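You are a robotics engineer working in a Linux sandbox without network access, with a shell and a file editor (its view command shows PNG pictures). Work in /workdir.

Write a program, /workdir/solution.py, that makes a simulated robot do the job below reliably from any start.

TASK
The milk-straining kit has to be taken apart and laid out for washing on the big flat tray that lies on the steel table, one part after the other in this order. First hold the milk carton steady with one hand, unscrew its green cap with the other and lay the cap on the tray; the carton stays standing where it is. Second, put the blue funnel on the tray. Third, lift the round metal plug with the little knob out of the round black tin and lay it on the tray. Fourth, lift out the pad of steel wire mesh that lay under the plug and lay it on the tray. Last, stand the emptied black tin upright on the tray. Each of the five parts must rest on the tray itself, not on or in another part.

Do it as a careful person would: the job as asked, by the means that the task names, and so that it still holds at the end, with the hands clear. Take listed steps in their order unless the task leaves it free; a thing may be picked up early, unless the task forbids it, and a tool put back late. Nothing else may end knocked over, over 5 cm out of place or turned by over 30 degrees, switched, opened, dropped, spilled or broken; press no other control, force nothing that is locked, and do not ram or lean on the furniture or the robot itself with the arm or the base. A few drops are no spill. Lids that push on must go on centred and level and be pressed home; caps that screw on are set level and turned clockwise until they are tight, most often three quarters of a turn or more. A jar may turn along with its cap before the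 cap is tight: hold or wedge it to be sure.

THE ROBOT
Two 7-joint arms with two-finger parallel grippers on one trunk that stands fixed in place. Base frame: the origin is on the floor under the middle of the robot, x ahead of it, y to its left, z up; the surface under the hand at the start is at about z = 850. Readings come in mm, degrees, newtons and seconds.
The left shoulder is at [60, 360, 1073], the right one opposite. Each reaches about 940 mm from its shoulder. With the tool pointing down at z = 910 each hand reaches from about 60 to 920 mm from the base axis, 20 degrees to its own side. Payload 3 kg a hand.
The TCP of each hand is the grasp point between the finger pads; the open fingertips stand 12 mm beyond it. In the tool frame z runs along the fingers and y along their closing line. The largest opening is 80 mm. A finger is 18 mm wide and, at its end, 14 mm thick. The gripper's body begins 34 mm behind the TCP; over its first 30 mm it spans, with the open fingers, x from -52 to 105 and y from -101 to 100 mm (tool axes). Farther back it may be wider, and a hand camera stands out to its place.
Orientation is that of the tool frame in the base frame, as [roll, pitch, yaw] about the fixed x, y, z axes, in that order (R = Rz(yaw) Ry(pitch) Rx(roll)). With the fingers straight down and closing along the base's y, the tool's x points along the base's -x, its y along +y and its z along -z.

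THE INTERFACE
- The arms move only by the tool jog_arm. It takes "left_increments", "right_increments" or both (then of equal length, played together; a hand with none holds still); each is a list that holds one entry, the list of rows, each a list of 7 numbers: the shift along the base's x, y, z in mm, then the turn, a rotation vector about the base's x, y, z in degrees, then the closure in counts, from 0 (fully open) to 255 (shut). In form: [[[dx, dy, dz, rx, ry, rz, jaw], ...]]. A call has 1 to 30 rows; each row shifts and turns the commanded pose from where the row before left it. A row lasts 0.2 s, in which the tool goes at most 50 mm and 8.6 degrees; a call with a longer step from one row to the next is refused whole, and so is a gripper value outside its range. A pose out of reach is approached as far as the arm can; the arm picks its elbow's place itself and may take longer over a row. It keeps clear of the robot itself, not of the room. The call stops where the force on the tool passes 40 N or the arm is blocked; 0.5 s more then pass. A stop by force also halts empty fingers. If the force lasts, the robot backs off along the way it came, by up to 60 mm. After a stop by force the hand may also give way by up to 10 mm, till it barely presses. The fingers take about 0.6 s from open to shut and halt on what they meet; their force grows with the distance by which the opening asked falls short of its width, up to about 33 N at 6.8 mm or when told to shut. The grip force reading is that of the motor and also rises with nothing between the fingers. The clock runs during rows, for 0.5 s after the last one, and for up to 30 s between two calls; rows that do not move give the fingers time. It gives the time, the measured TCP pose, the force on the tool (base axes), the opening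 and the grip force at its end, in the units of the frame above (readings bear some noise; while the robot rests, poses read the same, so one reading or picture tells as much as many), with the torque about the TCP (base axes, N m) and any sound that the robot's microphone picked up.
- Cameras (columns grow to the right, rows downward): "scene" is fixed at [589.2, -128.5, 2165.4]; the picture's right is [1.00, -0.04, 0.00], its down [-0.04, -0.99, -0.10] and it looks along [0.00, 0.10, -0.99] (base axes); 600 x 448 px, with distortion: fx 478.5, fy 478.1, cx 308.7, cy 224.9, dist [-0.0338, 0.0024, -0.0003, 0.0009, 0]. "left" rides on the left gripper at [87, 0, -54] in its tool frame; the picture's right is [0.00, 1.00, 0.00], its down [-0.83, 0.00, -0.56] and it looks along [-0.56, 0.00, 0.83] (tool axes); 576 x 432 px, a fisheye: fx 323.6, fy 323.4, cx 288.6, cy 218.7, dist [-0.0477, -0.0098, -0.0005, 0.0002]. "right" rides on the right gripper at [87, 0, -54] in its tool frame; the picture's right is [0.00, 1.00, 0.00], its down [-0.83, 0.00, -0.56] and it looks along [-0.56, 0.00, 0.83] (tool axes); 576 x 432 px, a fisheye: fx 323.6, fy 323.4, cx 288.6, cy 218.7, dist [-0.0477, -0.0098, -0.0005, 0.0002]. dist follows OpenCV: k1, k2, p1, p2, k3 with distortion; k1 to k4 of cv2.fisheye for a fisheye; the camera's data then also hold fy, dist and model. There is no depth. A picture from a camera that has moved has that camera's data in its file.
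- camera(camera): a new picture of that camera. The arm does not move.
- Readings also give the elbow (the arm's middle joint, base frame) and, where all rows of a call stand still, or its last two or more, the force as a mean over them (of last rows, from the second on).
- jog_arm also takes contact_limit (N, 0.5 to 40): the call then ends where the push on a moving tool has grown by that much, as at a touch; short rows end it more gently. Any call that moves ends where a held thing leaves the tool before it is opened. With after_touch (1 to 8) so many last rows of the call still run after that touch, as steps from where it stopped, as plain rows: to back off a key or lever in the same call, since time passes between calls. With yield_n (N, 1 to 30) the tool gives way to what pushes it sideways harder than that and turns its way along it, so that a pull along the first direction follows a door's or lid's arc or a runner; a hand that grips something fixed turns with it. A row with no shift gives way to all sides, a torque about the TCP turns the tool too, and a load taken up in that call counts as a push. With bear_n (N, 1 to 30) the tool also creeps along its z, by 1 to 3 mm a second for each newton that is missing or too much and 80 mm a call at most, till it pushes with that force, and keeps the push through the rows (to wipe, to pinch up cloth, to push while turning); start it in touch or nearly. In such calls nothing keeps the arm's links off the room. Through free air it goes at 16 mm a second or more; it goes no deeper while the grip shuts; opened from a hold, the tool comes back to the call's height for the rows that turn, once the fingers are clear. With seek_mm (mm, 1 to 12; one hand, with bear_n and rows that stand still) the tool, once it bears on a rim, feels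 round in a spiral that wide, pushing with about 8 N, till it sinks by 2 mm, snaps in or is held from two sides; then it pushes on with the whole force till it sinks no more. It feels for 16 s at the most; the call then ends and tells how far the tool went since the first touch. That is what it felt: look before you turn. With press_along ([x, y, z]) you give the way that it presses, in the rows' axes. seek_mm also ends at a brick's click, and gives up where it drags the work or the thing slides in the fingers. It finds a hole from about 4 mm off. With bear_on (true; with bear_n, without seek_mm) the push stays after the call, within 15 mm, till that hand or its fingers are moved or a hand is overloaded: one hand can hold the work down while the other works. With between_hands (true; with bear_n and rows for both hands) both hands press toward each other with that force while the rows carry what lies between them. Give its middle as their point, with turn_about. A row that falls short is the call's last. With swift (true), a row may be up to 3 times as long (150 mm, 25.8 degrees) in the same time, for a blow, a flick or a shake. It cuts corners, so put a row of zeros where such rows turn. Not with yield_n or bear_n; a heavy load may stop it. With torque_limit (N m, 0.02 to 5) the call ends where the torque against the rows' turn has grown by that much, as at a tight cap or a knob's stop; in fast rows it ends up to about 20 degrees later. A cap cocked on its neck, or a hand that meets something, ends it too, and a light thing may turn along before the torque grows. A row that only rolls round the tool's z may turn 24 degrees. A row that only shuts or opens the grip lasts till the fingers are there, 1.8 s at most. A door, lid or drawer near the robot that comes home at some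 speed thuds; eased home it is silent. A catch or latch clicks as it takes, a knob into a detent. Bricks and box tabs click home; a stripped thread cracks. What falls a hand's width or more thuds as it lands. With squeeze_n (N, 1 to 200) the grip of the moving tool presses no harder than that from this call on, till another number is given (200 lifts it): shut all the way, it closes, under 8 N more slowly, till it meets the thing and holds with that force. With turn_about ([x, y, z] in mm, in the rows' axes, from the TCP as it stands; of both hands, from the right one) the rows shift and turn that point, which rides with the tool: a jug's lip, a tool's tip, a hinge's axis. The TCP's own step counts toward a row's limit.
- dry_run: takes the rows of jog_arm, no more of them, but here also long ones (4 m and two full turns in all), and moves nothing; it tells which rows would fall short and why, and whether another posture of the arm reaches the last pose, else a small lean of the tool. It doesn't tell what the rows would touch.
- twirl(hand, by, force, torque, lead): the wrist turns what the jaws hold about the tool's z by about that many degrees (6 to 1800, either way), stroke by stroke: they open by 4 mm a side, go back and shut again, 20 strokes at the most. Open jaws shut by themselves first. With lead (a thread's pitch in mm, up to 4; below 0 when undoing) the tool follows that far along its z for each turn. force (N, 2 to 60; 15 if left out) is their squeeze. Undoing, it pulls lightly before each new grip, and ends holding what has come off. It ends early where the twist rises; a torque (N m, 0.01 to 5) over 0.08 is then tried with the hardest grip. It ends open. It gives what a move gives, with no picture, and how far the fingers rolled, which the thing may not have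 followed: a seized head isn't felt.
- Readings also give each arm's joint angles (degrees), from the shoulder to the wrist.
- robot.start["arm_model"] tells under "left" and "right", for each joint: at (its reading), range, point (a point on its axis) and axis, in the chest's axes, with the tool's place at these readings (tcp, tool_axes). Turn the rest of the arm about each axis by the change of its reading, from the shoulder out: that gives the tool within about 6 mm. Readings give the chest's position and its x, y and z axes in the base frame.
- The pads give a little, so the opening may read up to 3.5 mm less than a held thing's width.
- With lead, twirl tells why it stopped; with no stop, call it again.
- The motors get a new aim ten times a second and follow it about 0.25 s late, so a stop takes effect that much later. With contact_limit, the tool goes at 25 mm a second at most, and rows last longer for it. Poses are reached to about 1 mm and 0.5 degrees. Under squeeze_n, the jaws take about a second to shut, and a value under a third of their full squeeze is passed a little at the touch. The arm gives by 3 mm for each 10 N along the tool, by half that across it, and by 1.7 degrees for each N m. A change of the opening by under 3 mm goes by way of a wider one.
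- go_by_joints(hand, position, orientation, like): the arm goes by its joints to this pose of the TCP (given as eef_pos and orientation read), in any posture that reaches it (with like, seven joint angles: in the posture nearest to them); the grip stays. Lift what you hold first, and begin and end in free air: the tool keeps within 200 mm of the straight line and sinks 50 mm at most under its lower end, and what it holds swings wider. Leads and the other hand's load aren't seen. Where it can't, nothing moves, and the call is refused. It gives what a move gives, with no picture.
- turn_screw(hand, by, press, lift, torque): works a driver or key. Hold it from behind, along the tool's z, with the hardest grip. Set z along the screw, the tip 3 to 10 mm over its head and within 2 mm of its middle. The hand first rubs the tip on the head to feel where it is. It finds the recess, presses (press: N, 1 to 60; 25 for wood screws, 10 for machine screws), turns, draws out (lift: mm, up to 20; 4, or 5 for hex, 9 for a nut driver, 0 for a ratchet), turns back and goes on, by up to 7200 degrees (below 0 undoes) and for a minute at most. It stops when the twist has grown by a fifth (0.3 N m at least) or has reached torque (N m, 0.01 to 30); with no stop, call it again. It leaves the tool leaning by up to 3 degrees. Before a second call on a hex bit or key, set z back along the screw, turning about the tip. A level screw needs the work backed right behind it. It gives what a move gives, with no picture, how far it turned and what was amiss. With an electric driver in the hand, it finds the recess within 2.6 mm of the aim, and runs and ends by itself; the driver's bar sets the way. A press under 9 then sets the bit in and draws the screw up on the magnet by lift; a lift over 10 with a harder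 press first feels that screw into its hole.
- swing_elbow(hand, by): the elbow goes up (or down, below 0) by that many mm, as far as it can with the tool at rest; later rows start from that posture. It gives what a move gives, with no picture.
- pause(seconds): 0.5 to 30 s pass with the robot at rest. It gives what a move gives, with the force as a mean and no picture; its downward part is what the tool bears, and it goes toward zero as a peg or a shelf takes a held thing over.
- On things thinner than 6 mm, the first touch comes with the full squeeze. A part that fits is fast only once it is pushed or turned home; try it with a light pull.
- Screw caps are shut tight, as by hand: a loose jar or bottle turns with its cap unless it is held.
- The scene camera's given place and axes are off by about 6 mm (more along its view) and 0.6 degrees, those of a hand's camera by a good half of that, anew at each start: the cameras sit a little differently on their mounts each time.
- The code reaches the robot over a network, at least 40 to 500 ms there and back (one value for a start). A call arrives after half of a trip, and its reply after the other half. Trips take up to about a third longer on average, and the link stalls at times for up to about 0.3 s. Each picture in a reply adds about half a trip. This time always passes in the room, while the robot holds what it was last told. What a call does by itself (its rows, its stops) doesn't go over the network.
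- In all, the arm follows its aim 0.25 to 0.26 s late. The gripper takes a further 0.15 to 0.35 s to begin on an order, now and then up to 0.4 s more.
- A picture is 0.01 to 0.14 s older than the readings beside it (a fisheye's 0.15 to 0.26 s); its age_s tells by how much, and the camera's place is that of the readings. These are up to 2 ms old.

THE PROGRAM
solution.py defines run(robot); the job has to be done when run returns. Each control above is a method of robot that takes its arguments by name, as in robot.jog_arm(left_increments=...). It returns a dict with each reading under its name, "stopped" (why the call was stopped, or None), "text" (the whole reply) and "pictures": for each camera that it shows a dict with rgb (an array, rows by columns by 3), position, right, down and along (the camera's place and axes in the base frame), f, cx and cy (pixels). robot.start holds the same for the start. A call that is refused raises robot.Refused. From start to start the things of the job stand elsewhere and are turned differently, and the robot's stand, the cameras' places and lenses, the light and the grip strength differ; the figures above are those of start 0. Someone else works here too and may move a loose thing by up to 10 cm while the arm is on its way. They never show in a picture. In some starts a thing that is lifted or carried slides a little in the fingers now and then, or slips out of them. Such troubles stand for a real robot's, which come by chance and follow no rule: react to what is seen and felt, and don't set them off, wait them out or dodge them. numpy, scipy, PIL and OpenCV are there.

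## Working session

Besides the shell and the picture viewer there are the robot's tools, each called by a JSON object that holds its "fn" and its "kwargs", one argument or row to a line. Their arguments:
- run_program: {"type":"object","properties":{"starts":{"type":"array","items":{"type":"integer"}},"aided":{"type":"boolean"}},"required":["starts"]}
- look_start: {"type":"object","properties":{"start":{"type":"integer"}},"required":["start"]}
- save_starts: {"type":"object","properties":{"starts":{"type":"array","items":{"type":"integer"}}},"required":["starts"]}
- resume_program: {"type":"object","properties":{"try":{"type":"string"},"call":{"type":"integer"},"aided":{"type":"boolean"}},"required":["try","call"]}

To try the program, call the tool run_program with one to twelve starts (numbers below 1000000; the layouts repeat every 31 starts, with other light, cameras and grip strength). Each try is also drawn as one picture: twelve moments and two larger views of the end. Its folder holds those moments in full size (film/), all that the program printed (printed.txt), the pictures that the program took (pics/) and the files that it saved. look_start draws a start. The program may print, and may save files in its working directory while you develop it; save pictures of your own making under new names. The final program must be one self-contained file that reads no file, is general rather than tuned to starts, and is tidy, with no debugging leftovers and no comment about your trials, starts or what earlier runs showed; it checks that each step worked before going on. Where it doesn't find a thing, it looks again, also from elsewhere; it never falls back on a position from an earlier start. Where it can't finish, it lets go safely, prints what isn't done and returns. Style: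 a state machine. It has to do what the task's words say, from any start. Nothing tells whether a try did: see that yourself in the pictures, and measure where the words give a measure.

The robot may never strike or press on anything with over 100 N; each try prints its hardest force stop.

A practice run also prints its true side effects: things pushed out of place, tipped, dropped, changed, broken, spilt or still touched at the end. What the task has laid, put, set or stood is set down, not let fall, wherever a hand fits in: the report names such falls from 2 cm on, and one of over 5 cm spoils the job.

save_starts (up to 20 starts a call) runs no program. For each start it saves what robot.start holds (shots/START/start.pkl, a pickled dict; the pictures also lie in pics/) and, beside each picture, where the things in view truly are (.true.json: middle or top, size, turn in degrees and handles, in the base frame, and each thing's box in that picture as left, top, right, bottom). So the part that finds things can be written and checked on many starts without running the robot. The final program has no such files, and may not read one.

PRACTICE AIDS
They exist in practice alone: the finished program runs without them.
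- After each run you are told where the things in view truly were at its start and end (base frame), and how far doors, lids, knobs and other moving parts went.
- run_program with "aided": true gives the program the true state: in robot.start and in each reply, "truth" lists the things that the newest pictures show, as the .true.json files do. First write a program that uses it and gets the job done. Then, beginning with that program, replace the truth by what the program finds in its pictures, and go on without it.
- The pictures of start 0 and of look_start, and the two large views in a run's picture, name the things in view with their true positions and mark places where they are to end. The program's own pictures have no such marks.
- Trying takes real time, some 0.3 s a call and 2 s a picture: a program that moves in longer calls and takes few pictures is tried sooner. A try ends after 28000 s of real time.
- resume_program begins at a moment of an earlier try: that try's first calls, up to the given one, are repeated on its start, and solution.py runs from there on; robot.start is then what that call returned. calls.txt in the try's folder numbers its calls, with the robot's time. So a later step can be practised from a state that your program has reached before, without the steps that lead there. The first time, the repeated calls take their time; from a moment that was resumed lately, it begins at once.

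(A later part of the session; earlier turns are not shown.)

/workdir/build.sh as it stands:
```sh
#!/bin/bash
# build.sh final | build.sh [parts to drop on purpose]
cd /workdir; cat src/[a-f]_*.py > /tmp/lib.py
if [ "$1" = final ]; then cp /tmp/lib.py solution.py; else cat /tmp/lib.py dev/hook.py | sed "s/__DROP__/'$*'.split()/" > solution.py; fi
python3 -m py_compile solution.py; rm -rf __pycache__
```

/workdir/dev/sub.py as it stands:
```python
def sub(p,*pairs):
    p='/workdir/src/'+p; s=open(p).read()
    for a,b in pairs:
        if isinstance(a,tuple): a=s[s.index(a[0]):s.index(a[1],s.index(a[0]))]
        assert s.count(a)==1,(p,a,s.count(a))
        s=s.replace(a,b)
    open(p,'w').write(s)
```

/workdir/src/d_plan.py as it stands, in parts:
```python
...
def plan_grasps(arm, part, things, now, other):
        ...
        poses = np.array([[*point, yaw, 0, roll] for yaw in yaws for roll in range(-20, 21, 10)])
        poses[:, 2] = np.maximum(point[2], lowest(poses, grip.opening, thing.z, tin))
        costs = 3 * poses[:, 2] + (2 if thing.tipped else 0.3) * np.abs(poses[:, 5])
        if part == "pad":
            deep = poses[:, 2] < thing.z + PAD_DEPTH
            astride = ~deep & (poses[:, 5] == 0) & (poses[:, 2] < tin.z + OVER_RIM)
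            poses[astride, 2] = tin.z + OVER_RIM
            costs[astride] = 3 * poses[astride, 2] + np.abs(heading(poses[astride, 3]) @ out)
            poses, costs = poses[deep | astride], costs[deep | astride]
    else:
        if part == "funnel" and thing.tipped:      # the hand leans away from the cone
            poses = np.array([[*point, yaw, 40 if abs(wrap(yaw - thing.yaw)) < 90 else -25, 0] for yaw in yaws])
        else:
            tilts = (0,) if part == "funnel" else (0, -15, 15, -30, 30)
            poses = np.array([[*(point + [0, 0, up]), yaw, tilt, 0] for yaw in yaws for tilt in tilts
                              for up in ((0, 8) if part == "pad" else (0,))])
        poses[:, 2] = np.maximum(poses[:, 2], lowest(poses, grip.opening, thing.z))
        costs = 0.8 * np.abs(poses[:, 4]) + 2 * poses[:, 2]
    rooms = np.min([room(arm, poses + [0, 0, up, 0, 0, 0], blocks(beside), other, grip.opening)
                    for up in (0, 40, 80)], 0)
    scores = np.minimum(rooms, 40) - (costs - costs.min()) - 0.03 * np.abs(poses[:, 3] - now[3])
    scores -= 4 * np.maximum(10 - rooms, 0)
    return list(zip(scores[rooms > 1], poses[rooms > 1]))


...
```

```bash
cd /workdir; cat src/f_job.py
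```

```text
# ---------------------------------------------------------------------------- the job

PARKED = {hand: np.array([380, -SIDE[hand] * 520, 1300, SIDE[hand] * 40, -12, 0.0]) for hand in HANDS}
WAITING = {hand: np.array([570, -SIDE[hand] * 310, TRAVEL, SIDE[hand] * 10, 0, 0.0]) for hand in HANDS}
LOOKOUTS = [(330, 230, 1330, 0, 0), (420, 200, 1330, 0, 30), (560, 210, 1280, 0, 0), (330, 330, 1250, -35, 10)]
TRUSTED = {"carton": 0.35, "cap": 0.35, "funnel": 0.35, "plug": 0.4, "pad": 0.5, "tin": 0.4, "tray": 0.35}
PATIENCE = 12                # so often a state may be entered for one part


class Job:
    """The state machine: each state is a method that returns the next state."""

    def __init__(self, robot):
        self.body = Body(robot)
        self.arms = self.body.arms
        self.things = {}         # where everything rests, as last seen
        self.done = set()        # the parts that were laid on the tray
        self.hold = None         # set while a hand is at the carton
        self.load = None         # set while a part is in a hand
        self.hand = None         # the hand that works on the present part
        self.pose = None         # the pose in which that hand is to grip it
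        self.grip = GRIPS["cap"]     # and how
        self.tried = []          # the hands and poses that were tried on it before
        self.mirages = []        # places where it seemed to lie, and did not
        self.tray_mark = None    # the tray as the fixed camera sees it

    @property
    def part(self):
        return next((part for part in PARTS if part not in self.done), None)

    def run(self):
        state, visits = self.survey, Counter()
        while state:
            visits[state, self.part] += 1
            try:
                state = state() if visits[state, self.part] <= PATIENCE else self.give_up
            except Trouble as trouble:
                print(f"{state.__name__} ({self.part}): {trouble}")
                state = self.recover

    # ---- moving about

    def load_of(self, hand):
        return self.load if self.load and self.load.hand == hand else None

    def swing(self, hand, posture):
        """Go to a posture by the joints; tells whether there was a clear way."""
        way = plan_swing(self.arms[hand], self.body.joints(hand), posture, blocks(self.things),
                         self.body.other(hand), self.load_of(hand))
        if way is not None:
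            self.body.swing(hand, way)
        return way is not None

    def unwind(self, hand):
        """The arm picks its elbow's place itself and can wind its shoulder up: set it upright again."""
        if abs(self.body.joints(hand)[2]) < 75:
            return
        with suppress(Trouble):
            self.body.rise(hand, max(TRAVEL + 110 * bool(self.load) - self.body.tcp(hand)[2], 0))
        for pose in (self.body.pose(hand), PARKED[hand]):
            q, slack = self.arms[hand].upright(pose)
            if slack[0] > 2 and self.swing(hand, q[0]):
                return

    def travel(self, hand, goal):
        load = self.load_of(hand)
        if not load:
            self.unwind(hand)
        path = plan_path(self.arms[hand], self.body.pose(hand), goal, self.things, self.body.other(hand), load)
        if path is None:
            raise Trouble(f"no clear way for the {hand} hand")
        self.body.follow(hand, path, 28 if load else 42)

    def park(self, hand):
        """Take a hand out of the other's way; with a load, it stays low and as near as will do."""
        pose = PARKED[hand]
        if self.load_of(hand):
            arm = self.arms[hand]
            near = apart(arm.bulk(arm.upright(WAITING[hand])[0])[0], self.body.other(hand)) > 130
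            pose = np.r_[(WAITING if near else PARKED)[hand][:2], TRAVEL, pose[3], self.body.pose(hand)[4:]]
        if norm(self.body.tcp(hand) - pose[:3]) > 20:
            self.travel(hand, pose)

    def lookout(self, hand, x, y, z, yaw, tilt):
        """A picture from high over the table; the figures are those for the left hand."""
        pose = np.array([x, -SIDE[hand] * y, z, -SIDE[hand] * yaw, tilt, 0.0])
        if "tray" in self.things:
            self.travel(hand, pose)
        else:
            self.body.follow(hand, [pose])
        return self.body.view(hand)

    def take_up(self, part, by):
        """Lift the gripped part and make sure that it has come along."""
        self.load = loaded(self.hand, part, self.things.pop(part), self.body.pose(self.hand))
        self.body.rise(self.hand, by, step=10)
        self.check_load()

    def holds(self):
        return self.grip.least < self.body.opening(self.hand) < self.grip.most

    def check_load(self):
        if not self.holds():
            raise Trouble(f"the {self.load.part} is no longer in the hand")

    def let_go(self, fallen=False):
        """Open the fingers and note where the part must be."""
        pose, load = self.body.pose(self.hand), self.load
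        xy = (pose[:3] + turn("z", pose[3]) @ load.offset)[:2]
        self.things[load.part] = Thing(xy, rest_height(load.part, xy, self.things),
                                       fallen=fallen or load.thing.fallen)
        self.load = None
        self.body.grip(self.hand, self.grip.opening)

    # ---- looking

    def look_at(self, hand, target, height=1200):
        """A picture from above a point."""
        pose = plan_look(self.arms[hand], target, height, self.body.pose(hand), blocks(self.things),
                         self.body.other(hand))
        if pose is None:
            raise Trouble(f"the {hand} hand has no view of {np.round(target)}")
        self.body.jaw[hand] = closure(80)
        self.travel(hand, pose)
        return self.body.view(hand)

    def look_at_thing(self, hand, name):
        thing = self.things[name]
        return self.look_at(hand, np.r_[thing.xy, thing.z + LOOKS[name][2]], 1250 if name == "carton" else 1200)

    def nearest_hand(self, xy):
        """The hand for a look at a place, with the other one out of its way."""
        hand = min(HANDS, key=lambda hand: abs(norm(xy - self.arms[hand].shoulder) - 480))
        self.park(OTHER[hand])
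        return hand

    def note(self, name, found):
        """Keep a fit if it is good; gives how far the thing is from where it was thought to be."""
        if found.score < TRUSTED[name]:
            return None
        before = self.things.get(name, found.thing)
        self.things[name] = found.thing
        return norm(found.thing.xy - before.xy)

    def sights(self, view, name):
        """The view less the mirages; as plug and pad look alike, first also less the other of the two."""
        for xy in self.mirages if name == self.part else ():
            view = view.without([*xy, FLOOR + 10, FOOT[name]])
        twin = {"plug": "pad", "pad": "plug"}.get(name)
        if twin in self.done or (twin in self.things and self.things[name].fallen):
            yield view.without([*self.things[twin].xy, self.things[twin].z + 12, 40])
        if twin not in self.done:
            yield view

    def spot(self, view, name, reach=115):
        """Find a thing again near its last place, as note does."""
        for sight in self.sights(view, name):
            found = recognise(sight, name, self.things[name], reach)
            if found.thing and name != "carton":
                z = rest_height(name, found.thing.xy, self.things)
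                if z != found.thing.z:
                    found = recognise(sight, name, replace(found.thing, z=z), 30)
            moved = self.note(name, found)
            if moved is not None:
                return moved
        return None

    def glance(self, view, names):
        """Bring up to date those of the things that happen to be in full view."""
        for name in names:
            if name in self.things and norm(self.things[name].xy - view.eye[:2]) < 300:
                found = refine(view, name, self.things[name], 115)
                if found.seen > 0.8 and found.score > 0.5:
                    self.note(name, found)

    def seek(self, name):
        """Look for a thing that is not at its last place: all round there, then from the lookouts."""
        last = self.things[name]

        def shows(view):
            return any(self.note(name, search(sight, name, last.fallen)) is not None
                       for sight in self.sights(view, name))

        for offset in [(0, 0), *(190 * heading(np.arange(0, 360, 90)))]:
            target = np.r_[np.clip(last.xy + offset, [280, -600], [950, 600]), TABLE]
            if shows(self.look_at(self.nearest_hand(target[:2]), target, 1280)):
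                return
        for lookout in LOOKOUTS:
            for hand in HANDS:
                self.park(OTHER[hand])
                if shows(self.lookout(hand, *lookout)):
                    return
        self.mirages = []
        raise Trouble(f"the {name} is nowhere to be seen")

    # ---- states

    def survey(self):
        """Find the tray, the carton, the funnel and the tin."""
        for hand in HANDS:
            self.body.view(hand, self.body.robot.start["pictures"][hand])
        views, found = [], {}
        for lookout in LOOKOUTS:
            views += [self.lookout(hand, *lookout) for hand in HANDS]
            found = {name: max((search(view, name) for view in views), key=lambda fit: fit.score)
                     for name in PATCHES}
            found["tray"] = search_tray(views)
            if all(fit.score >= TRUSTED[name] for name, fit in found.items()):
                for name, fit in found.items():
                    self.note(name, fit)
                self.tray_mark = search_tray([self.body.overview()], self.things["tray"]).thing
                return self.next_step
        raise Trouble("not seen: " + ", ".join(name for name in found if found[name].score < TRUSTED[name]))

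    def next_step(self):
        if not self.things:
            return self.survey
        if self.hold:
            return self.leave_carton
        if self.load:
            return self.place
        if self.part is None:
            return self.inspect
        return self.pick if "cap" in self.things else self.reach_carton

    def reach_carton(self):
        """Look at the carton and bring one hand to its side."""
        hand = self.nearest_hand(self.things["carton"].xy)
        view = self.look_at_thing(hand, "carton")
        moved = self.spot(view, "carton")
        if moved is None:
            self.seek("carton")
        if moved is None or moved > 30:
            raise Trouble("the carton was not where it had been")
        if not capped(view, self.things["carton"]):
            self.things["cap"] = Thing(self.things["carton"].xy)
            raise Trouble("the cap is not on the carton")
        self.glance(view, ("funnel", "tin"))
        self.park(hand)
        for hold in plan_holds(self.arms, self.things):
            arm = self.arms[hold.hand]
            for height in SWING_HEIGHTS if hold.score > 0 else ():
                q, slack = arm.inverse(np.r_[hold.back[:2], height], hold.axes, hold.joints)
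                if slack[0] > 2 and self.swing(hold.hand, q[0]):
                    self.hold, self.hand = hold, OTHER[hold.hand]
                    if self.body.feel(hold.hand, hold.back, hold.axes, step=10, touch=4):
                        raise Trouble("something is in the way beside the carton")
                    return self.hold_carton
        raise Trouble("no way to hold the carton")

    def hold_carton(self):
        """See from above that the carton is still there, then close the fingers on it."""
        hand, before = self.hold.hand, self.things["carton"]
        moved = self.spot(self.look_at_thing(self.hand, "carton"), "carton")
        carton = self.things["carton"]
        twist = wrap(carton.yaw - before.yaw, 180)
        if moved is None or moved > 10 or abs(twist) > 5:
            raise Trouble("the carton has moved")
        shift, axes = np.r_[carton.xy - before.xy, 0], turn("z", twist) @ self.hold.axes
        self.hold = self.hold._replace(back=self.hold.back + shift, axes=axes)
        self.body.slide(hand, self.hold.back, axes)
        if self.body.feel(hand, self.hold.tcp + shift, axes, step=3, touch=2):
            raise Trouble("the fingers met something on the way to the carton")
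        if not 54 < self.body.grip(hand, 0, squeeze=25) < 66:
            raise Trouble("the fingers did not close on the carton")
        return self.unscrew

    def unscrew(self):
        """Turn the cap off the held carton and lift it clear."""
        hand = self.hand
        if self.spot(self.body.view(hand), "carton", 20) is None:
            raise Trouble("the held carton is not seen")
        xy = self.things["carton"].xy
        yaws = yaws_for(self.arms[hand], xy)[1:-1]
        pose = np.r_[xy, CAP_GRIP, min(yaws, key=lambda yaw: abs(yaw - self.body.pose(hand)[3])), 0, 0]
        self.body.jaw[hand] = closure(self.grip.opening)
        self.travel(hand, pose + [0, 0, 55, 0, 0, 0])
        self.body.slide(hand, pose[:3] + [0, 0, 18], tool_axes(pose))
        if self.body.feel(hand, pose[:3], tool_axes(pose)):
            raise Trouble("the fingers met something over the cap")
        if not any(self.body.unscrew(hand) for _ in range(3)):
            raise Trouble("the cap did not come off")
        self.things["cap"] = Thing(self.body.tcp(hand)[:2], self.body.tcp(hand)[2] - 13)
        self.take_up("cap", 30)
        self.body.follow(hand, [np.r_[self.body.tcp(hand), pose[3:]]])       # unwind the wrist
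        return self.place

    def leave_carton(self):
        """Open the holding hand and take it away."""
        hand, arm = self.hold.hand, self.arms[self.hold.hand]
        self.body.grip(hand, 80)
        if self.body.tcp(hand)[2] < self.hold.back[2] + 5:
            self.body.slide(hand, self.hold.back, self.hold.axes, step=10)
        self.park(OTHER[hand])
        home = arm.upright(PARKED[hand])[0][0]
        for height in SWING_HEIGHTS:
            self.body.slide(hand, np.r_[self.body.tcp(hand)[:2], height], step=30)
            if self.swing(hand, home):
                self.hold = None
                return self.next_step
        raise Trouble("no way back from the carton")

    def plan_layout(self, hand, barred=()):
        """Spots on the tray for the parts that are still to go there, the present one by this hand."""
        hands = {self.part: [hand]}
        for part in PARTS:
            if part not in self.done and part != self.part:
                hands[part] = able_hands(self.arms, self.things.get(part, self.things.get("tin")))
        held = {self.part: self.load.thing} if self.load else {}
        return plan_layout(self.arms, {**self.things, **held}, hands, barred)

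    def plan_setdown(self, load, now, other, tries):
        """A pose in which a load rests on a free spot of the tray, and the way to just over it, if any."""
        arm, barred = self.arms[load.hand], []
        things = {name: thing for name, thing in self.things.items() if name != load.part}
        lean = np.round(now[4:] / 5) * 5 * (load.part != "pad")      # a part is put down as it was taken up
        for _ in range(tries):
            spots, crowding = self.plan_layout(load.hand, barred)
            if crowding > 60:
                break
            spot = np.r_[spots[load.part], FLOOR]
            poses = np.array([[*(spot - turn("z", yaw) @ load.offset), yaw, *lean]
                              for yaw in yaws_for(arm, spot[:2])])
            rooms = room(arm, poses, blocks(things), other)
            scores = np.minimum(rooms, 40) - 0.05 * np.abs(poses[:, 3] - now[3])
            scores -= 0.3 * np.maximum(norm(poses[:, :2] - arm.shoulder) - 740, 0)
            for i in np.argsort(-scores)[:3]:
                over = poses[i] + [0, 0, 30, 0, 0, 0]
                path = plan_path(arm, now, over, things, other, load) if rooms[i] > 12 else None
                if path is not None:
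                    return poses[i], path
            barred.append(spot[:2])
        return None, None

    def choose_grasp(self, hands=HANDS):
        """The hand and pose that suit the part best, of those from which it can be brought to the tray."""
        options = []
        for hand in hands:
            other = self.arms[OTHER[hand]]
            idle = other.bulk(other.upright(PARKED[OTHER[hand]])[0])[0]
            crowding = self.plan_layout(hand)[1]
            for score, pose in plan_grasps(self.arms[hand], self.part, self.things, self.body.pose(hand), idle):
                far = 2 * norm(pose[:2] - self.arms[hand].shoulder) + norm(pose[:3] - self.body.tcp(hand))
                failed = sum(5 + 25 * (norm(pose - before) < 25) for by, before in self.tried if by == hand)
                options.append((score - 8 * crowding - 0.02 * far - failed, hand, pose, idle))
        options.sort(key=lambda option: -option[0])
        for tries in (2, 8):
            for hand, pose, idle in [option[1:] for option in options[:6] + options[6::5][:6]]:
                load = loaded(hand, self.part, self.things[self.part], pose)
                if (plan_path(self.arms[hand], self.body.pose(hand), above(pose), self.things, idle) is not None
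                        and self.plan_setdown(load, pose + [0, 0, 25, 0, 0, 0], idle, tries)[1] is not None):
                    return hand, pose
        raise Trouble(f"neither hand can bring the {self.part} to the tray")

    def pick(self):
        """Choose a hand for the next part, and look at the part from above."""
        part = self.part
        if part not in self.things:
            self.things["pad"] = Thing(self.things["tin"].xy, FLOOR)
            self.things["plug"] = Thing(self.things["tin"].xy, FLOOR + 35)
        try:
            hand = self.choose_grasp()[0]
        except Trouble:
            hand = self.nearest_hand(self.things[part].xy)
        self.hand = hand
        self.park(OTHER[hand])
        view = self.look_at_thing(hand, part)
        self.update_surroundings(view)
        moved = self.spot(view, part)
        if moved is None:
            self.seek(part)
        if moved is None or moved > 30:
            raise Trouble(f"the {part} was not where it had been")
        return self.hover

    def hover(self):
        """Bring the hand just over the part, and see that it still lies as it was seen."""
        hand, part = self.hand, self.part
        thing = self.things[part]
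        self.pose, self.grip = self.choose_grasp([hand])[1], grip_for(part, thing)
        self.travel(hand, above(self.pose))
        moved = self.spot(self.body.view(hand), part)
        seen = self.things[part]
        if moved is None and thing.fallen:
            self.mirages.append(thing.xy)
        if moved is None or moved > (14 if part == "tin" else 30):
            raise Trouble(f"the {part} has moved")
        turned = seen.tipped != thing.tipped or (seen.tipped and abs(wrap(seen.yaw - thing.yaw, 180)) > 10)
        if turned or moved > (3 if seen.tipped else 14 if part == "tin" else 6):
            return self.hover
        self.things[part] = thing
        return self.slide_pad if part == "pad" and self.pose[2] > thing.z + PAD_DEPTH else self.grasp

    def update_surroundings(self, view):
        """Look at the carton and the tin; what lies in the tin has gone along with it."""
        before = self.things["tin"]
        self.glance(view, [name for name in ("carton", "tin") if name != self.part])
        for name in ("plug", "pad"):
            if name in self.things and inside(self.things[name], before):
                self.things[name].xy = self.things[name].xy + self.things["tin"].xy - before.xy

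    def reach_down(self):
        """Bring the open fingers down round the part."""
        hand, pose = self.hand, self.pose
        self.body.jaw[hand] = closure(self.grip.opening)
        self.body.slide(hand, np.r_[pose[:2], self.body.tcp(hand)[2] - 10], tool_axes(pose), step=3)
        if self.body.feel(hand, pose[:3], tool_axes(pose)) and self.body.tcp(hand)[2] > pose[2] + self.grip.leeway:
            raise Trouble(f"the fingers met something over the {self.part}")

    def slide_pad(self):
        """Slide the pad across the tin's floor to where the hand can get deep enough to grip it."""
        hand, pad, tin = self.hand, self.things["pad"], self.things["tin"]
        self.reach_down()
        out, across = pad.xy - tin.xy, heading(self.pose[3] + 90)
        pushed = abs(out @ heading(self.pose[3])) < 6      # by one finger; else both must hold it lightly
        goal = tin.xy + PAD_OFFSET * (np.copysign(1, out @ across) * across if pushed else out / norm(out))
        self.body.grip(hand, 70 if pushed else 61)
        goal_tcp = np.r_[goal + 3 * pushed * heading(bearing(goal - pad.xy)), self.pose[2]]
        for _ in range(5):
            with suppress(Slip):
                self.body.slide(hand, goal_tcp, step=3, touch=12)
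                break
        pad.xy = goal
        self.body.grip(hand, 80)
        self.body.rise(hand, 60)
        return self.pick

    def grasp(self):
        """Grip the part and lift it."""
        hand, part = self.hand, self.part
        self.reach_down()
        self.body.grip(hand, 0, self.grip.squeeze)
        if not self.holds():
            raise Trouble(f"the fingers did not close on the {part}")
        if part == "plug" and self.things[part].z > FLOOR:
            self.things["pad"].xy = self.things[part].xy
        self.take_up(part, 25)
        return self.place

    def tray_moved(self):
        """Look at the tray with the fixed camera; if it has been moved, so has what lies on it."""
        views, mark, tray = [self.body.overview()], self.tray_mark, self.things["tray"]
        if mark is None:
            return False
        stayed, found = fit_tray(views, mark.xy, 12, mark.yaw + np.arange(-2, 3), 4), search_tray(views, mark)
        if found.score < 1.15 * stayed.score + 0.02:
            return False
        shift, twist = found.thing.xy - mark.xy, wrap(found.thing.yaw - mark.yaw, 180)
        for part in self.done:
            self.things[part].xy = tray.xy + shift + turn("z", twist)[:2, :2] @ (self.things[part].xy - tray.xy)
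        self.things["tray"], self.tray_mark = Thing(tray.xy + shift, TABLE, tray.yaw + twist), found.thing
        return True

    def place(self):
        """Carry the load to the tray and set it down."""
        hand, part = self.hand, self.load.part
        pose, path = self.plan_setdown(self.load, self.body.pose(hand), self.body.other(hand),
                                       2 if self.hold else 12)
        if path is None and self.hold:
            return self.leave_carton
        if path is None:
            raise Trouble(f"no spot on the tray for the {part}")
        self.body.follow(hand, path, step=28)
        self.check_load()
        if self.tray_moved():
            raise Trouble("the tray has moved")
        soft = part == "pad"
        landed = self.body.feel(hand, pose[:3] + [0, 0, 8 if soft else -25], tool_axes(pose),
                                step=2, touch=6 if part == "tin" else 2.5)
        self.check_load()
        if not landed and not soft:
            raise Trouble(f"the {part} did not touch the tray")
        self.let_go()
        self.body.rise(hand, 60)
        return self.confirm

    def confirm(self):
        """See that the part lies on the tray."""
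        self.body.grip(self.hand, 80)
        if self.spot(self.body.view(self.hand), self.part, 40) is None or not on_tray(self.part, self.things):
            raise Trouble(f"the {self.part} is not seen to lie on the tray")
        self.done.add(self.part)
        self.pose, self.tried, self.mirages = None, [], []
        return self.next_step

    def inspect(self):
        """Look over the whole tray once more; a part that is amiss is done again."""
        for hand in HANDS:
            self.park(hand)
        self.tray_moved()
        views = [self.lookout(hand, *LOOKOUTS[0]) for hand in HANDS]
        for part in PARTS:
            if max(refine(view, part, self.things[part], 12).score for view in views) < 0.7 * TRUSTED[part]:
                hand = self.nearest_hand(self.things[part].xy)
                if self.spot(self.look_at_thing(hand, part), part) is None:
                    self.done.discard(part)
        self.done = {part for part in self.done if on_tray(part, self.things)}
        if self.part:
            raise Trouble("a part does not lie on the tray")
        return self.finish

    def finish(self):
        for hand in HANDS:
            self.park(hand)
        print("All five parts lie on the tray.")

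    def recover(self):
        """After a setback: go on with a part that is still held, else get the hand clear."""
        hand = self.hand
        if self.pose is not None:
            self.tried.append((hand, self.pose))
            self.pose = None
        if self.load:
            self.body.grip(hand, 0, self.grip.squeeze)
            if self.holds():
                self.body.rise(hand, 15)
                self.unwind(hand)
                return self.place
            self.let_go(fallen=True)
        elif hand and self.body.opening(hand) < self.grip.opening - 3:
            self.body.grip(hand, self.grip.opening)
        if hand and self.body.tcp(hand)[2] < CAP_TOP + 40:
            self.body.rise(hand, 60 if self.body.tcp(hand)[2] < TABLE + 150 else 35)
        return self.next_step

    def give_up(self):
        """Put down what is held, take the hands away and tell what is not done."""
        def put_down():
            if self.load:
                self.body.feel(self.hand, np.r_[self.body.tcp(self.hand)[:2], TABLE - self.load.offset[2] - 3])
                self.let_go()
            if self.hand:
                self.body.rise(self.hand, 50)

        for step in (put_down, lambda: self.hold and self.leave_carton(),
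                     lambda: self.things and self.park("left"), lambda: self.things and self.park("right")):
            try:
                step()
            except Trouble as trouble:
                print(trouble)
        print("Not laid on the tray:", ", ".join(part for part in PARTS if part not in self.done))


def run(robot):
    Job(robot).run()
```

```bash
cd /workdir; cat dev/hook.py dev/lg.sh dev/sub.py dev/truth.py dev/t_lay.py; ls runs/022_start36 runs/021_start26
```

```text
# ======================= development logging =======================
import pickle as _pk, time as _time
np.set_printoptions(precision=1,suppress=True,linewidth=170)
_N={'carton':'long life milk carton','funnel':'funnel','tray':'baking tray','tin':'cake tin','plug':'plug','pad':'steel scourer','cap':'lid'}
_SAID=[]; _LOG=open('log.txt','w'); _print=print
def print(*a):
    _print(*a,file=_LOG,flush=True)
    if not str(a[0]).startswith((' ','STATE','END')) and a not in _SAID: _print(*a); _SAID.append(a)
_CHEAT=False; _DROP=__DROP__
_T={}; _C={'n':0,'job':None}
def _truth(rep):
    for t in (rep.get('truth') or []):
        for k,v in _N.items():
            if t['name']==v:
                o=_T.get(k); j=_C['job']
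                held=j and j.load and j.load.part==k
                if o and not held and np.linalg.norm(np.subtract(o['centre'],t['centre']))>3: print('   TRUTH moved',k,o['centre'],'->',t['centre'],'yaw',t['yaw'],'tilt',t['tilt'])
                _T[k]=t
def _txy(n):
    t=_T[n]; xy=np.array(t['centre'][:2],float)
    return xy-10*heading(t['yaw']) if n=='funnel' and t['tilt']<20 else xy
class _Rob:
    def __init__(s,r): s.r=r; s.start=r.start; s.Refused=r.Refused; _truth(r.start)
    def __getattr__(s,name):
        def f(**kw):
            _C['n']+=1
            j=_C['job']; drop=False
            if name=='jog_arm' and j.load and j.load.part in _DROP and _C.get('state')=='place':
                key=j.load.hand+'_increments'; rows=kw.get(key,[[]])[0]
                if len(rows)>=14 and 'contact_limit' not in kw:
                    _DROP.remove(j.load.part); k=_RNG.integers(0,len(rows)-7); rows=[list(r) for r in rows[:k+4]]
                    for r in rows[k:]: r[6]=closure(min(80,j.body.opening(j.load.hand)+(45 if j.load.part=='pad' else 14)))
                    getattr(s.r,name)(**{key:[rows]}); kw={key:[[[0]*6+[255]]]}; drop=True; _C['n']+=1
            rep=getattr(s.r,name)(**kw); _truth(rep)
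            if drop: rep['stopped']='DROP: the held thing left the tool'; _C['fell']=j.load.part
            if name=='camera' and _C.get('fell') and any(t['name']==_N[_C['fell']] for t in rep.get('truth') or []) and not j.load:
                t=_T[_C['fell']]; print('FELL',_C.pop('fell'),t['centre'],'yaw',t['yaw'],'tilt',t['tilt'])
            if 'left the tool' in (rep.get('stopped') or '') and j.load: _C['fell']=j.load.part
            if name!='camera':
                h=kw.get('hand') or ('left' if 'left_increments' in kw else 'right')
                rows=kw.get(h+'_increments',[[]])[0]
                odd=[l[:170] for l in rep['text'].split('\n') if not l.startswith(('left_','right_','chest','t:','stopped','left joints allow','right joints allow'))]
                print(f"  {_C['n']} t={rep['t']} {name[:3]}{len(rows)} {h[0]}",np.array(rep[h+'_eef_pos']),'F',np.array(rep[h+'_contact_force']),'w',rep[h+'_grip_width'],rep[h+'_grip_force'],'q',np.round(rep[h+'_joint angles']).astype(int),(rep['stopped'] or '')[:90],odd or '')
            return rep
        return f
_view=Body.view
def _v(s,hand,picture=None):
    v=_view(s,hand,picture); j=_C['job']
    _pk.dump(dict(pic=v.picture,error=s.errors[hand],gains=s.gains[hand],opening=s.opening(hand),hiding=v.hiding,truth=dict(_T),part=j.part,state=_C.get('state'),hand=hand,
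        things={k:(t.xy,t.z,t.yaw,t.tipped) for k,t in j.things.items()}),open(f"v{_C['n']:03d}_{hand[0]}_{_C.get('state')}_{j.part}.pkl",'wb'))
    return v
Body.view=_v
_over=Body.overview
def _o(s):
    v=_over(s); _pk.dump(dict(pic=v.picture,hiding=v.hiding,truth=dict(_T)),open(f"s{_C['n']:03d}_{_C.get('state')}_{_C['job'].part}.pkl",'wb')); return v
Body.overview=_o
_note=Job.note
def _n(s,name,found):
    if found.thing is None: print('     see',name,'none')
    else: print(f'     see {name} {found.score:.2f} seen {found.seen:.2f}',found.thing.xy,f'z {found.thing.z:.0f} yaw {found.thing.yaw:.1f}','tipped'*found.thing.tipped,*(('err',found.thing.xy-_txy(name),f"{wrap(found.thing.yaw-_T[name]['yaw'],180):.1f}"*(name in('tray','carton'))) if name in _T else ()))
    if _CHEAT and name in _T and name==(s.part if s.part!='cap' or 'cap' in s.things else 'carton') and _T[name]['tilt']<20 and (found.score<TRUSTED[name] or norm(found.thing.xy-_txy(name))>5) and name in s.things:
        print('     CHEAT',name); found=Fit(1,1,Thing(_txy(name),s.things[name].z,_T[name]['yaw']))
    return _note(s,name,found)
Job.note=_n
def _wrapstate(name):
    f=getattr(Job,name)
    def g(s,*a,**k):
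        _C['state']=name; print('STATE',name,s.part,f'cpu {_time.process_time():.0f}'); return f(s,*a,**k)
    g.__name__=name; setattr(Job,name,g)
for _s in ('hover','grasp','slide_pad','survey','reach_carton','hold_carton','unscrew','pick','place','confirm','finish','leave_carton','recover','find','inspect','give_up','release_carton'):
    if hasattr(Job,_s): _wrapstate(_s)
_refine=refine
def refine(view,name,guess,reach):
    f=_refine(view,name,guess,reach)
    if f.thing is not None and name in _T: print(f'       fit {name} {f.score:.2f} seen {f.seen:.2f} z {f.thing.z:.0f} err',f.thing.xy-_txy(name))
    return f
_run=run
def run(robot):
    global _RNG; _RNG=np.random.default_rng(int(robot.start['pictures']['left']['rgb'].sum()))
    init=Job.__init__
    def i(s,r): init(s,r); _C['job']=s
    Job.__init__=i; _run(_Rob(robot)); print('END',_C['job'].done)
#!/bin/bash
# lg.sh RUN PATTERN LINES [q]
awk "/$2/{f=1} f" /workdir/runs/$1/log.txt | sed -e "s/\['stops so far[^]]*\]//" | { [ "$4" = q ] && cat || sed 's/ q \[[^]]*\]//'; } | cut -c1-175 | head -$3
def sub(p,*pairs):
    p='/workdir/src/'+p; s=open(p).read()
    for a,b in pairs:
        if isinstance(a,tuple): a=s[s.index(a[0]):s.index(a[1],s.index(a[0]))]
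        assert s.count(a)==1,(p,a,s.count(a))
        s=s.replace(a,b)
    open(p,'w').write(s)
import json,pickle,numpy as np
NAMES={'carton':'long life milk carton','funnel':'funnel','tray':'baking tray','tin':'cake tin','plug':'plug','pad':'steel scourer','cap':'lid'}
def truth(s):
    T={}
    for c in ['scene','left','right']:
        for x in json.load(open(f'/workdir/shots/{s}/pics/000_{c}.true.json'))['things']: T[x['name']]=x
    return T
def start(s): return pickle.load(open(f'/workdir/shots/{s}/start.pkl','rb'))
def txy(n,t):
    xy=np.array(t['centre'][:2],float)
    if n=='funnel' and t['tilt']<20: xy=xy-10*np.array([np.cos(np.radians(t['yaw'])),np.sin(np.radians(t['yaw']))])
    return xy
def things(S,s,names=('carton','funnel','tray','tin')):
    T=truth(s); return {n:S.Thing(txy(n,T[NAMES[n]]),850.,T[NAMES[n]]['yaw']) for n in names}
import sys,time; sys.path[:0]=['/workdir/dev','/tmp']
import lib as S, numpy as np
from truth import *
np.set_printoptions(precision=0,suppress=True,linewidth=170)
for s in range(31):
    st=start(s); arms={h:S.Arm(st,h) for h in S.HANDS}; th=things(S,s); t=time.time()
    out=[]
    for turner in S.HANDS:
        hands={'cap':[turner]}
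        for p in S.PARTS[1:]: hands[p]=S.able_hands(arms,th.get(p,th['tin']))
        spots,c=S.plan_layout(arms,th,hands,[]); out.append(round(c,1))
    H=S.plan_holds(arms,th)
    best={h:max([round(x.score) for x in H if x.hand!=h],default=None) for h in S.HANDS}
    print(s,'tray',th['tray'].xy,round(th['tray'].yaw),'carton',th['carton'].xy,'cost by turner L,R',out,'hold score by turner',best,{p:''.join(h[0] for h in v) for p,v in hands.items() if p in('funnel','tin')})
runs/021_start26:
calls.txt
film
film.png
log.txt
pics
printed.txt
s005_survey_cap.pkl
s029_place_cap.pkl
s054_place_funnel.pkl
s072_place_plug.pkl
s099_place_pad.pkl
solution.py
v000_l_survey_cap.pkl
v000_r_survey_cap.pkl
v002_l_survey_cap.pkl
v004_r_survey_cap.pkl
v008_r_reach_carton_cap.pkl
v016_r_hold_carton_cap.pkl
v020_r_unscrew_cap.pkl
v036_r_confirm_cap.pkl
v046_r_pick_funnel.pkl
v048_r_pick_funnel.pkl
v061_r_confirm_funnel.pkl
v064_l_pick_plug.pkl
v066_l_pick_plug.pkl
v079_l_confirm_plug.pkl
v081_l_pick_pad.pkl
v083_l_pick_pad.pkl
v091_l_pick_pad.pkl
v093_l_pick_pad.pkl
v104_l_confirm_pad.pkl
v107_r_pick_tin.pkl
v109_r_pick_tin.pkl

runs/022_start36:
calls.txt
film
film.png
log.txt
pics
printed.txt
s005_survey_cap.pkl
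s053_place_cap.pkl
s088_place_funnel.pkl
solution.py
v000_l_survey_cap.pkl
v000_r_survey_cap.pkl
v002_l_survey_cap.pkl
v004_r_survey_cap.pkl
v008_l_reach_carton_cap.pkl
v016_r_hold_carton_cap.pkl
v020_r_unscrew_cap.pkl
v042_r_pick_cap.pkl
v044_r_pick_cap.pkl
v046_r_hover_cap.pkl
v060_r_confirm_cap.pkl
v062_r_pick_funnel.pkl
v064_r_hover_funnel.pkl
v067_r_pick_funnel.pkl
v069_r_hover_funnel.pkl
v079_r_pick_funnel.pkl
v081_r_hover_funnel.pkl
v095_r_confirm_funnel.pkl
```

```bash
cd /workdir; python3 - <<'E'
import sys; sys.path.insert(0,'dev')
from sub import sub
sub('d_plan.py',("""            poses, costs = poses[deep | astride], costs[deep | astride]
""","""            costs[~deep & ~astride] = np.inf
"""),
("""    scores = np.minimum(rooms, 40) - (costs - costs.min()) - 0.03 * np.abs(poses[:, 3] - now[3])
    scores -= 4 * np.maximum(10 - rooms, 0)
    return list(zip(scores[rooms > 1], poses[rooms > 1]))
""","""    usable = (rooms > 1) & np.isfinite(costs)
    poses, rooms, costs = poses[usable], rooms[usable], costs[usable] - costs.min()
    scores = np.minimum(rooms, 40) - 4 * np.maximum(10 - rooms, 0) - costs - 0.03 * np.abs(poses[:, 3] - now[3])
    return list(zip(scores, poses))
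"""))
E
./build.sh; ls -la solution.py
```

```text
-rw-r--r-- 1 agent agent 83061 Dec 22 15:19 solution.py
```

{"fn": "run_program", "kwargs": {
  "starts": [4,17,22,25,26,36,20,31,39,40,41,42],
  "aided": true
}}

```text
start 4: the program ran to its end; ended at 320 s after 137 calls; force stops 0; side effects: none; picture: runs/023_start4/film.png
truly, at the start (base frame, mm): long life milk carton middle [347.0, -96.0, 951.0], turned 0.0 degrees; funnel middle [341.0, -235.0, 912.0], turned 45.0 degrees; baking tray middle [750.0, -60.0, 860.0], turned -90.0 degrees; plug middle [370.0, 200.0, 902.0], turned -90.0 degrees; steel scourer middle [370.0, 200.0, 871.0], turned -90.0 degrees; cake tin middle [370.0, 200.0, 887.0], turned -90.0 degrees; lid middle [347.0, -96.0, 1051.0], turned 0.0 degrees; pastry brush middle [620.0, 350.0, 855.0], turned -78.0 degrees
truly, at the end (base frame, mm): long life milk carton middle [347.0, -96.0, 951.0], turned -1.0 degrees; funnel middle [819.0, -221.0, 916.0], turned 52.0 degrees; baking tray middle [750.0, -60.0, 860.0], turned -90.0 degrees; plug middle [643.0, 143.0, 867.0], turned -83.0 degrees; steel scourer middle [664.0, -93.0, 871.0], turned -83.0 degrees; cake tin middle [795.0, 65.0, 891.0], turned -127.0 degrees; deep steel basin middle [452.0, -540.0, 889.0], turned -90.0 degrees
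All five parts lie on the tray.

start 17: the program ran to its end; ended at 322 s after 148 calls; force stops 0; side effects: none; picture: runs/023_start17/film.png
truly, at the start (base frame, mm): long life milk carton middle [451.0, 65.0, 951.0], turned 125.0 degrees; funnel middle [278.0, -207.0, 912.0], turned -95.0 degrees; baking tray middle [872.0, 0.0, 860.0], turned -173.0 degrees; plug middle [370.0, 250.0, 902.0], turned -90.0 degrees; steel scourer middle [370.0, 250.0, 871.0], turned -90.0 degrees; cake tin middle [370.0, 250.0, 887.0], turned -90.0 degrees; lid middle [451.0, 65.0, 1051.0], turned 125.0 degrees; pastry brush middle [620.0, 400.0, 855.0], turned -78.0 degrees
truly, at the end (base frame, mm): long life milk carton middle [451.0, 65.0, 951.0], turned 125.0 degrees; funnel middle [682.0, 53.0, 916.0], turned -88.0 degrees; baking tray middle [872.0, 0.0, 860.0], turned -173.0 degrees; plug middle [671.0, -167.0, 867.0], turned -119.0 degrees; steel scourer middle [790.0, -113.0, 871.0], turned -86.0 degrees; cake tin middle [884.0, 46.0, 891.0], turned -3.0 degrees; deep steel basin middle [452.0, -490.0, 889.0], turned -90.0 degrees
place (funnel): the part slipped from the left hand
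FELL funnel [448.0, -162.0, 912.0] yaw -94.0 tilt 0
pick (funnel): the funnel was not where it had been
All five parts lie on the tray.

start 22: the program ran to its end; ended at 378 s after 153 calls; force stops 0; side effects: none; picture: runs/023_start22/film.png
truly, at the start (base frame, mm): long life milk carton middle [337.0, -105.0, 951.0], turned -78.0 degrees; funnel middle [502.0, -182.0, 912.0], turned 59.0 degrees; baking tray middle [800.0, -60.0, 860.0], turned -90.0 degrees; plug middle [420.0, 200.0, 902.0], turned -90.0 degrees; steel scourer middle [420.0, 200.0, 871.0], turned -90.0 degrees; cake tin middle [420.0, 200.0, 887.0], turned -90.0 degrees; lid middle [337.0, -105.0, 1051.0], turned -78.0 degrees
truly, at the end (base frame, mm): long life milk carton middle [336.0, -106.0, 951.0], turned -79.0 degrees; funnel middle [826.0, -238.0, 916.0], turned 56.0 degrees; baking tray middle [800.0, -60.0, 860.0], turned -90.0 degrees; plug middle [688.0, 136.0, 867.0], turned -85.0 degrees; steel scourer middle [710.0, -85.0, 871.0], turned -42.0 degrees; cake tin middle [843.0, 71.0, 891.0], turned -41.0 degrees; deep steel basin middle [502.0, -540.0, 889.0], turned -90.0 degrees
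grasp (pad): the pad is no longer in the hand
place (pad): the part slipped from the left hand
FELL pad [387.0, 190.0, 886.0] yaw -95.0 tilt 65
All five parts lie on the tray.

start 25: the program ran to its end; ended at 323 s after 141 calls; force stops 0; side effects: none; picture: runs/023_start25/film.png
truly, at the start (base frame, mm): long life milk carton middle [319.0, 13.0, 951.0], turned 48.0 degrees; funnel middle [392.0, -181.0, 912.0], turned -133.0 degrees; baking tray middle [914.0, -38.0, 860.0], turned -171.0 degrees; plug middle [420.0, 250.0, 902.0], turned -90.0 degrees; steel scourer middle [420.0, 250.0, 871.0], turned -90.0 degrees; cake tin middle [420.0, 250.0, 887.0], turned -90.0 degrees; deep steel basin middle [502.0, -489.0, 889.0], turned -90.0 degrees; pastry brush middle [670.0, 400.0, 855.0], turned -78.0 degrees
truly, at the end (base frame, mm): long life milk carton middle [319.0, 13.0, 951.0], turned 48.0 degrees; funnel middle [687.0, 35.0, 916.0], turned -129.0 degrees; baking tray middle [915.0, -38.0, 860.0], turned -171.0 degrees; plug middle [694.0, -102.0, 867.0], turned -20.0 degrees; steel scourer middle [712.0, -193.0, 871.0], turned -91.0 degrees; cake tin middle [879.0, -75.0, 891.0], turned 169.0 degrees; deep steel basin middle [502.0, -489.0, 889.0], turned -90.0 degrees
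hover (funnel): the funnel has moved
All five parts lie on the tray.

start 26: the program ran to its end; ended at 308 s after 132 calls; force stops 1, the hardest at 40 N; side effects: none; picture: runs/023_start26/film.png
truly, at the start (base frame, mm): long life milk carton middle [361.0, 68.0, 951.0], turned 39.0 degrees; funnel middle [401.0, -183.0, 912.0], turned 68.0 degrees; baking tray middle [823.0, -21.0, 860.0], turned 1.0 degrees; plug middle [370.0, 250.0, 902.0], turned -90.0 degrees; steel scourer middle [370.0, 250.0, 871.0], turned -90.0 degrees; cake tin middle [370.0, 250.0, 887.0], turned -90.0 degrees; lid middle [361.0, 68.0, 1051.0], turned 39.0 degrees; pastry brush middle [620.0, 400.0, 855.0], turned -78.0 degrees
truly, at the end (base frame, mm): long life milk carton middle [361.0, 68.0, 951.0], turned 39.0 degrees; funnel middle [648.0, -103.0, 916.0], turned 64.0 degrees; baking tray middle [823.0, -21.0, 860.0], turned 1.0 degrees; plug middle [779.0, 96.0, 867.0], turned 61.0 degrees; steel scourer middle [621.0, 79.0, 871.0], turned -117.0 degrees; cake tin middle [841.0, -54.0, 891.0], turned 20.0 degrees; deep steel basin middle [452.0, -490.0, 889.0], turned -90.0 degrees
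All five parts lie on the tray.

start 36: the program ran to its end; ended at 302 s after 130 calls; force stops 0; side effects: none; picture: runs/023_start36/film.png
truly, at the start (base frame, mm): long life milk carton middle [349.0, -191.0, 951.0], turned -169.0 degrees; funnel middle [486.0, -318.0, 912.0], turned -92.0 degrees; baking tray middle [930.0, -229.0, 860.0], turned 91.0 degrees; plug middle [420.0, 150.0, 902.0], turned -90.0 degrees; steel scourer middle [420.0, 150.0, 871.0], turned -90.0 degrees; cake tin middle [420.0, 150.0, 887.0], turned -90.0 degrees; lid middle [349.0, -191.0, 1051.0], turned -169.0 degrees
truly, at the end (base frame, mm): long life milk carton middle [349.0, -190.0, 951.0], turned -169.0 degrees; funnel middle [838.0, -443.0, 916.0], turned -89.0 degrees; baking tray middle [930.0, -230.0, 860.0], turned 91.0 degrees; plug middle [789.0, -291.0, 867.0], turned -110.0 degrees; steel scourer middle [800.0, -77.0, 871.0], turned -24.0 degrees; cake tin middle [930.0, -218.0, 891.0], turned -152.0 degrees; deep steel basin middle [502.0, -589.0, 889.0], turned -90.0 degrees
All five parts lie on the tray.

start 20: the program ran to its end; ended at 326 s after 136 calls; force stops 0; side effects: none; picture: runs/023_start20/film.png
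truly, at the start (base frame, mm): long life milk carton middle [400.0, -71.0, 951.0], turned 178.0 degrees; funnel middle [451.0, -274.0, 912.0], turned 151.0 degrees; baking tray middle [870.0, -132.0, 860.0], turned -176.0 degrees; plug middle [320.0, 200.0, 902.0], turned -90.0 degrees; steel scourer middle [320.0, 200.0, 871.0], turned -90.0 degrees; cake tin middle [320.0, 200.0, 887.0], turned -90.0 degrees; lid middle [400.0, -71.0, 1051.0], turned 178.0 degrees; pastry brush middle [570.0, 350.0, 855.0], turned -78.0 degrees
truly, at the end (base frame, mm): long life milk carton middle [400.0, -71.0, 951.0], turned 178.0 degrees; funnel middle [679.0, -238.0, 916.0], turned 147.0 degrees; baking tray middle [870.0, -132.0, 860.0], turned -176.0 degrees; plug middle [654.0, -91.0, 867.0], turned -95.0 degrees; steel scourer middle [777.0, -46.0, 871.0], turned -81.0 degrees; cake tin middle [910.0, -179.0, 891.0], turned -144.0 degrees; deep steel basin middle [402.0, -540.0, 889.0], turned -90.0 degrees
All five parts lie on the tray.

start 31: the program ran to its end; ended at 327 s after 151 calls; force stops 0; side effects: none; picture: runs/023_start31/film.png
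truly, at the start (base frame, mm): long life milk carton middle [475.0, 45.0, 951.0], turned 71.0 degrees; funnel middle [364.0, -254.0, 912.0], turned -91.0 degrees; baking tray middle [872.0, 0.0, 860.0], turned 14.0 degrees; plug middle [370.0, 250.0, 902.0], turned -90.0 degrees; steel scourer middle [370.0, 250.0, 871.0], turned -90.0 degrees; cake tin middle [370.0, 250.0, 887.0], turned -90.0 degrees; lid middle [475.0, 45.0, 1051.0], turned 71.0 degrees; pastry brush middle [620.0, 400.0, 855.0], turned -78.0 degrees
truly, at the end (base frame, mm): long life milk carton middle [475.0, 45.0, 951.0], turned 71.0 degrees; funnel middle [794.0, -130.0, 916.0], turned -93.0 degrees; baking tray middle [872.0, 0.0, 860.0], turned 14.0 degrees; plug middle [653.0, -44.0, 867.0], turned 179.0 degrees; steel scourer middle [704.0, 65.0, 871.0], turned -100.0 degrees; cake tin middle [892.0, 80.0, 891.0], turned 171.0 degrees; deep steel basin middle [452.0, -490.0, 889.0], turned -90.0 degrees
confirm (tin): the tin is not seen to lie on the tray
All five parts lie on the tray.

start 39: the program ran to its end; ended at 326 s after 148 calls; force stops 1, the hardest at 40 N; side effects: none; picture: runs/023_start39/film.png
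truly, at the start (base frame, mm): long life milk carton middle [411.0, -18.0, 951.0], turned -88.0 degrees; funnel middle [434.0, -196.0, 912.0], turned -150.0 degrees; baking tray middle [861.0, -47.0, 860.0], turned -177.0 degrees; plug middle [420.0, 200.0, 902.0], turned -90.0 degrees; steel scourer middle [420.0, 200.0, 871.0], turned -90.0 degrees; cake tin middle [420.0, 200.0, 887.0], turned -90.0 degrees; lid middle [411.0, -18.0, 1051.0], turned -88.0 degrees; pastry brush middle [670.0, 350.0, 855.0], turned -78.0 degrees
truly, at the end (base frame, mm): long life milk carton middle [410.0, -18.0, 951.0], turned -88.0 degrees; funnel middle [658.0, -158.0, 916.0], turned -155.0 degrees; baking tray middle [861.0, -47.0, 860.0], turned -177.0 degrees; plug middle [770.0, 63.0, 867.0], turned -118.0 degrees; steel scourer middle [643.0, 41.0, 871.0], turned -119.0 degrees; cake tin middle [860.0, -77.0, 891.0], turned -85.0 degrees; deep steel basin middle [502.0, -539.0, 889.0], turned -90.0 degrees
place (tin): the tray has moved
All five parts lie on the tray.

start 40: the program ran to its end; ended at 320 s after 138 calls; force stops 0; side effects: none; picture: runs/023_start40/film.png
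truly, at the start (base frame, mm): long life milk carton middle [377.0, 9.0, 951.0], turned 146.0 degrees; funnel middle [379.0, -221.0, 912.0], turned 18.0 degrees; baking tray middle [832.0, -128.0, 860.0], turned 11.0 degrees; plug middle [370.0, 200.0, 902.0], turned -90.0 degrees; steel scourer middle [370.0, 200.0, 871.0], turned -90.0 degrees; cake tin middle [370.0, 200.0, 887.0], turned -90.0 degrees; lid middle [377.0, 9.0, 1051.0], turned 146.0 degrees; deep steel basin middle [452.0, -540.0, 889.0], turned -90.0 degrees
truly, at the end (base frame, mm): long life milk carton middle [377.0, 9.0, 951.0], turned 146.0 degrees; funnel middle [672.0, -242.0, 916.0], turned 20.0 degrees; baking tray middle [832.0, -128.0, 860.0], turned 11.0 degrees; plug middle [665.0, -89.0, 867.0], turned -82.0 degrees; steel scourer middle [747.0, -25.0, 871.0], turned -119.0 degrees; cake tin middle [897.0, -155.0, 891.0], turned -95.0 degrees; deep steel basin middle [452.0, -540.0, 889.0], turned -90.0 degrees
All five parts lie on the tray.

start 41: the program ran to its end; ended at 295 s after 132 calls; force stops 1, the hardest at 40 N; side effects: none; picture: runs/023_start41/film.png
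truly, at the start (base frame, mm): long life milk carton middle [541.0, -121.0, 951.0], turned 94.0 degrees; funnel middle [352.0, 2.0, 912.0], turned 159.0 degrees; baking tray middle [800.0, -10.0, 860.0], turned -90.0 degrees; plug middle [420.0, 250.0, 902.0], turned -90.0 degrees; steel scourer middle [420.0, 250.0, 871.0], turned -90.0 degrees; cake tin middle [420.0, 250.0, 887.0], turned -90.0 degrees; lid middle [541.0, -121.0, 1051.0], turned 94.0 degrees; pastry brush middle [670.0, 400.0, 855.0], turned -78.0 degrees
truly, at the end (base frame, mm): long life milk carton middle [540.0, -121.0, 951.0], turned 95.0 degrees; funnel middle [800.0, -188.0, 916.0], turned 167.0 degrees; baking tray middle [800.0, -10.0, 860.0], turned -90.0 degrees; plug middle [677.0, 204.0, 867.0], turned -87.0 degrees; steel scourer middle [743.0, 20.0, 871.0], turned -87.0 degrees; cake tin middle [855.0, 154.0, 891.0], turned -134.0 degrees; deep steel basin middle [502.0, -490.0, 889.0], turned -90.0 degrees
All five parts lie on the tray.

start 42: the program ran to its end; ended at 313 s after 134 calls; force stops 1, the hardest at 40 N; side effects: none; picture: runs/023_start42/film.png
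truly, at the start (base frame, mm): long life milk carton middle [388.0, -63.0, 951.0], turned 137.0 degrees; funnel middle [503.0, -325.0, 912.0], turned 102.0 degrees; baking tray middle [850.0, -110.0, 860.0], turned -90.0 degrees; plug middle [470.0, 150.0, 902.0], turned -90.0 degrees; steel scourer middle [470.0, 150.0, 871.0], turned -90.0 degrees; cake tin middle [470.0, 150.0, 887.0], turned -90.0 degrees; lid middle [388.0, -63.0, 1051.0], turned 137.0 degrees; pastry brush middle [720.0, 300.0, 855.0], turned -78.0 degrees; deep steel basin middle [552.0, -589.0, 889.0], turned -90.0 degrees
truly, at the end (base frame, mm): long life milk carton middle [388.0, -63.0, 951.0], turned 137.0 degrees; funnel middle [809.0, -280.0, 916.0], turned 111.0 degrees; baking tray middle [850.0, -110.0, 860.0], turned -90.0 degrees; plug middle [707.0, 105.0, 867.0], turned -84.0 degrees; steel scourer middle [805.0, 108.0, 871.0], turned -64.0 degrees; cake tin middle [839.0, -58.0, 891.0], turned -118.0 degrees; deep steel basin middle [552.0, -589.0, 889.0], turned -90.0 degrees
hover (funnel): the funnel has moved
All five parts lie on the tray.
```

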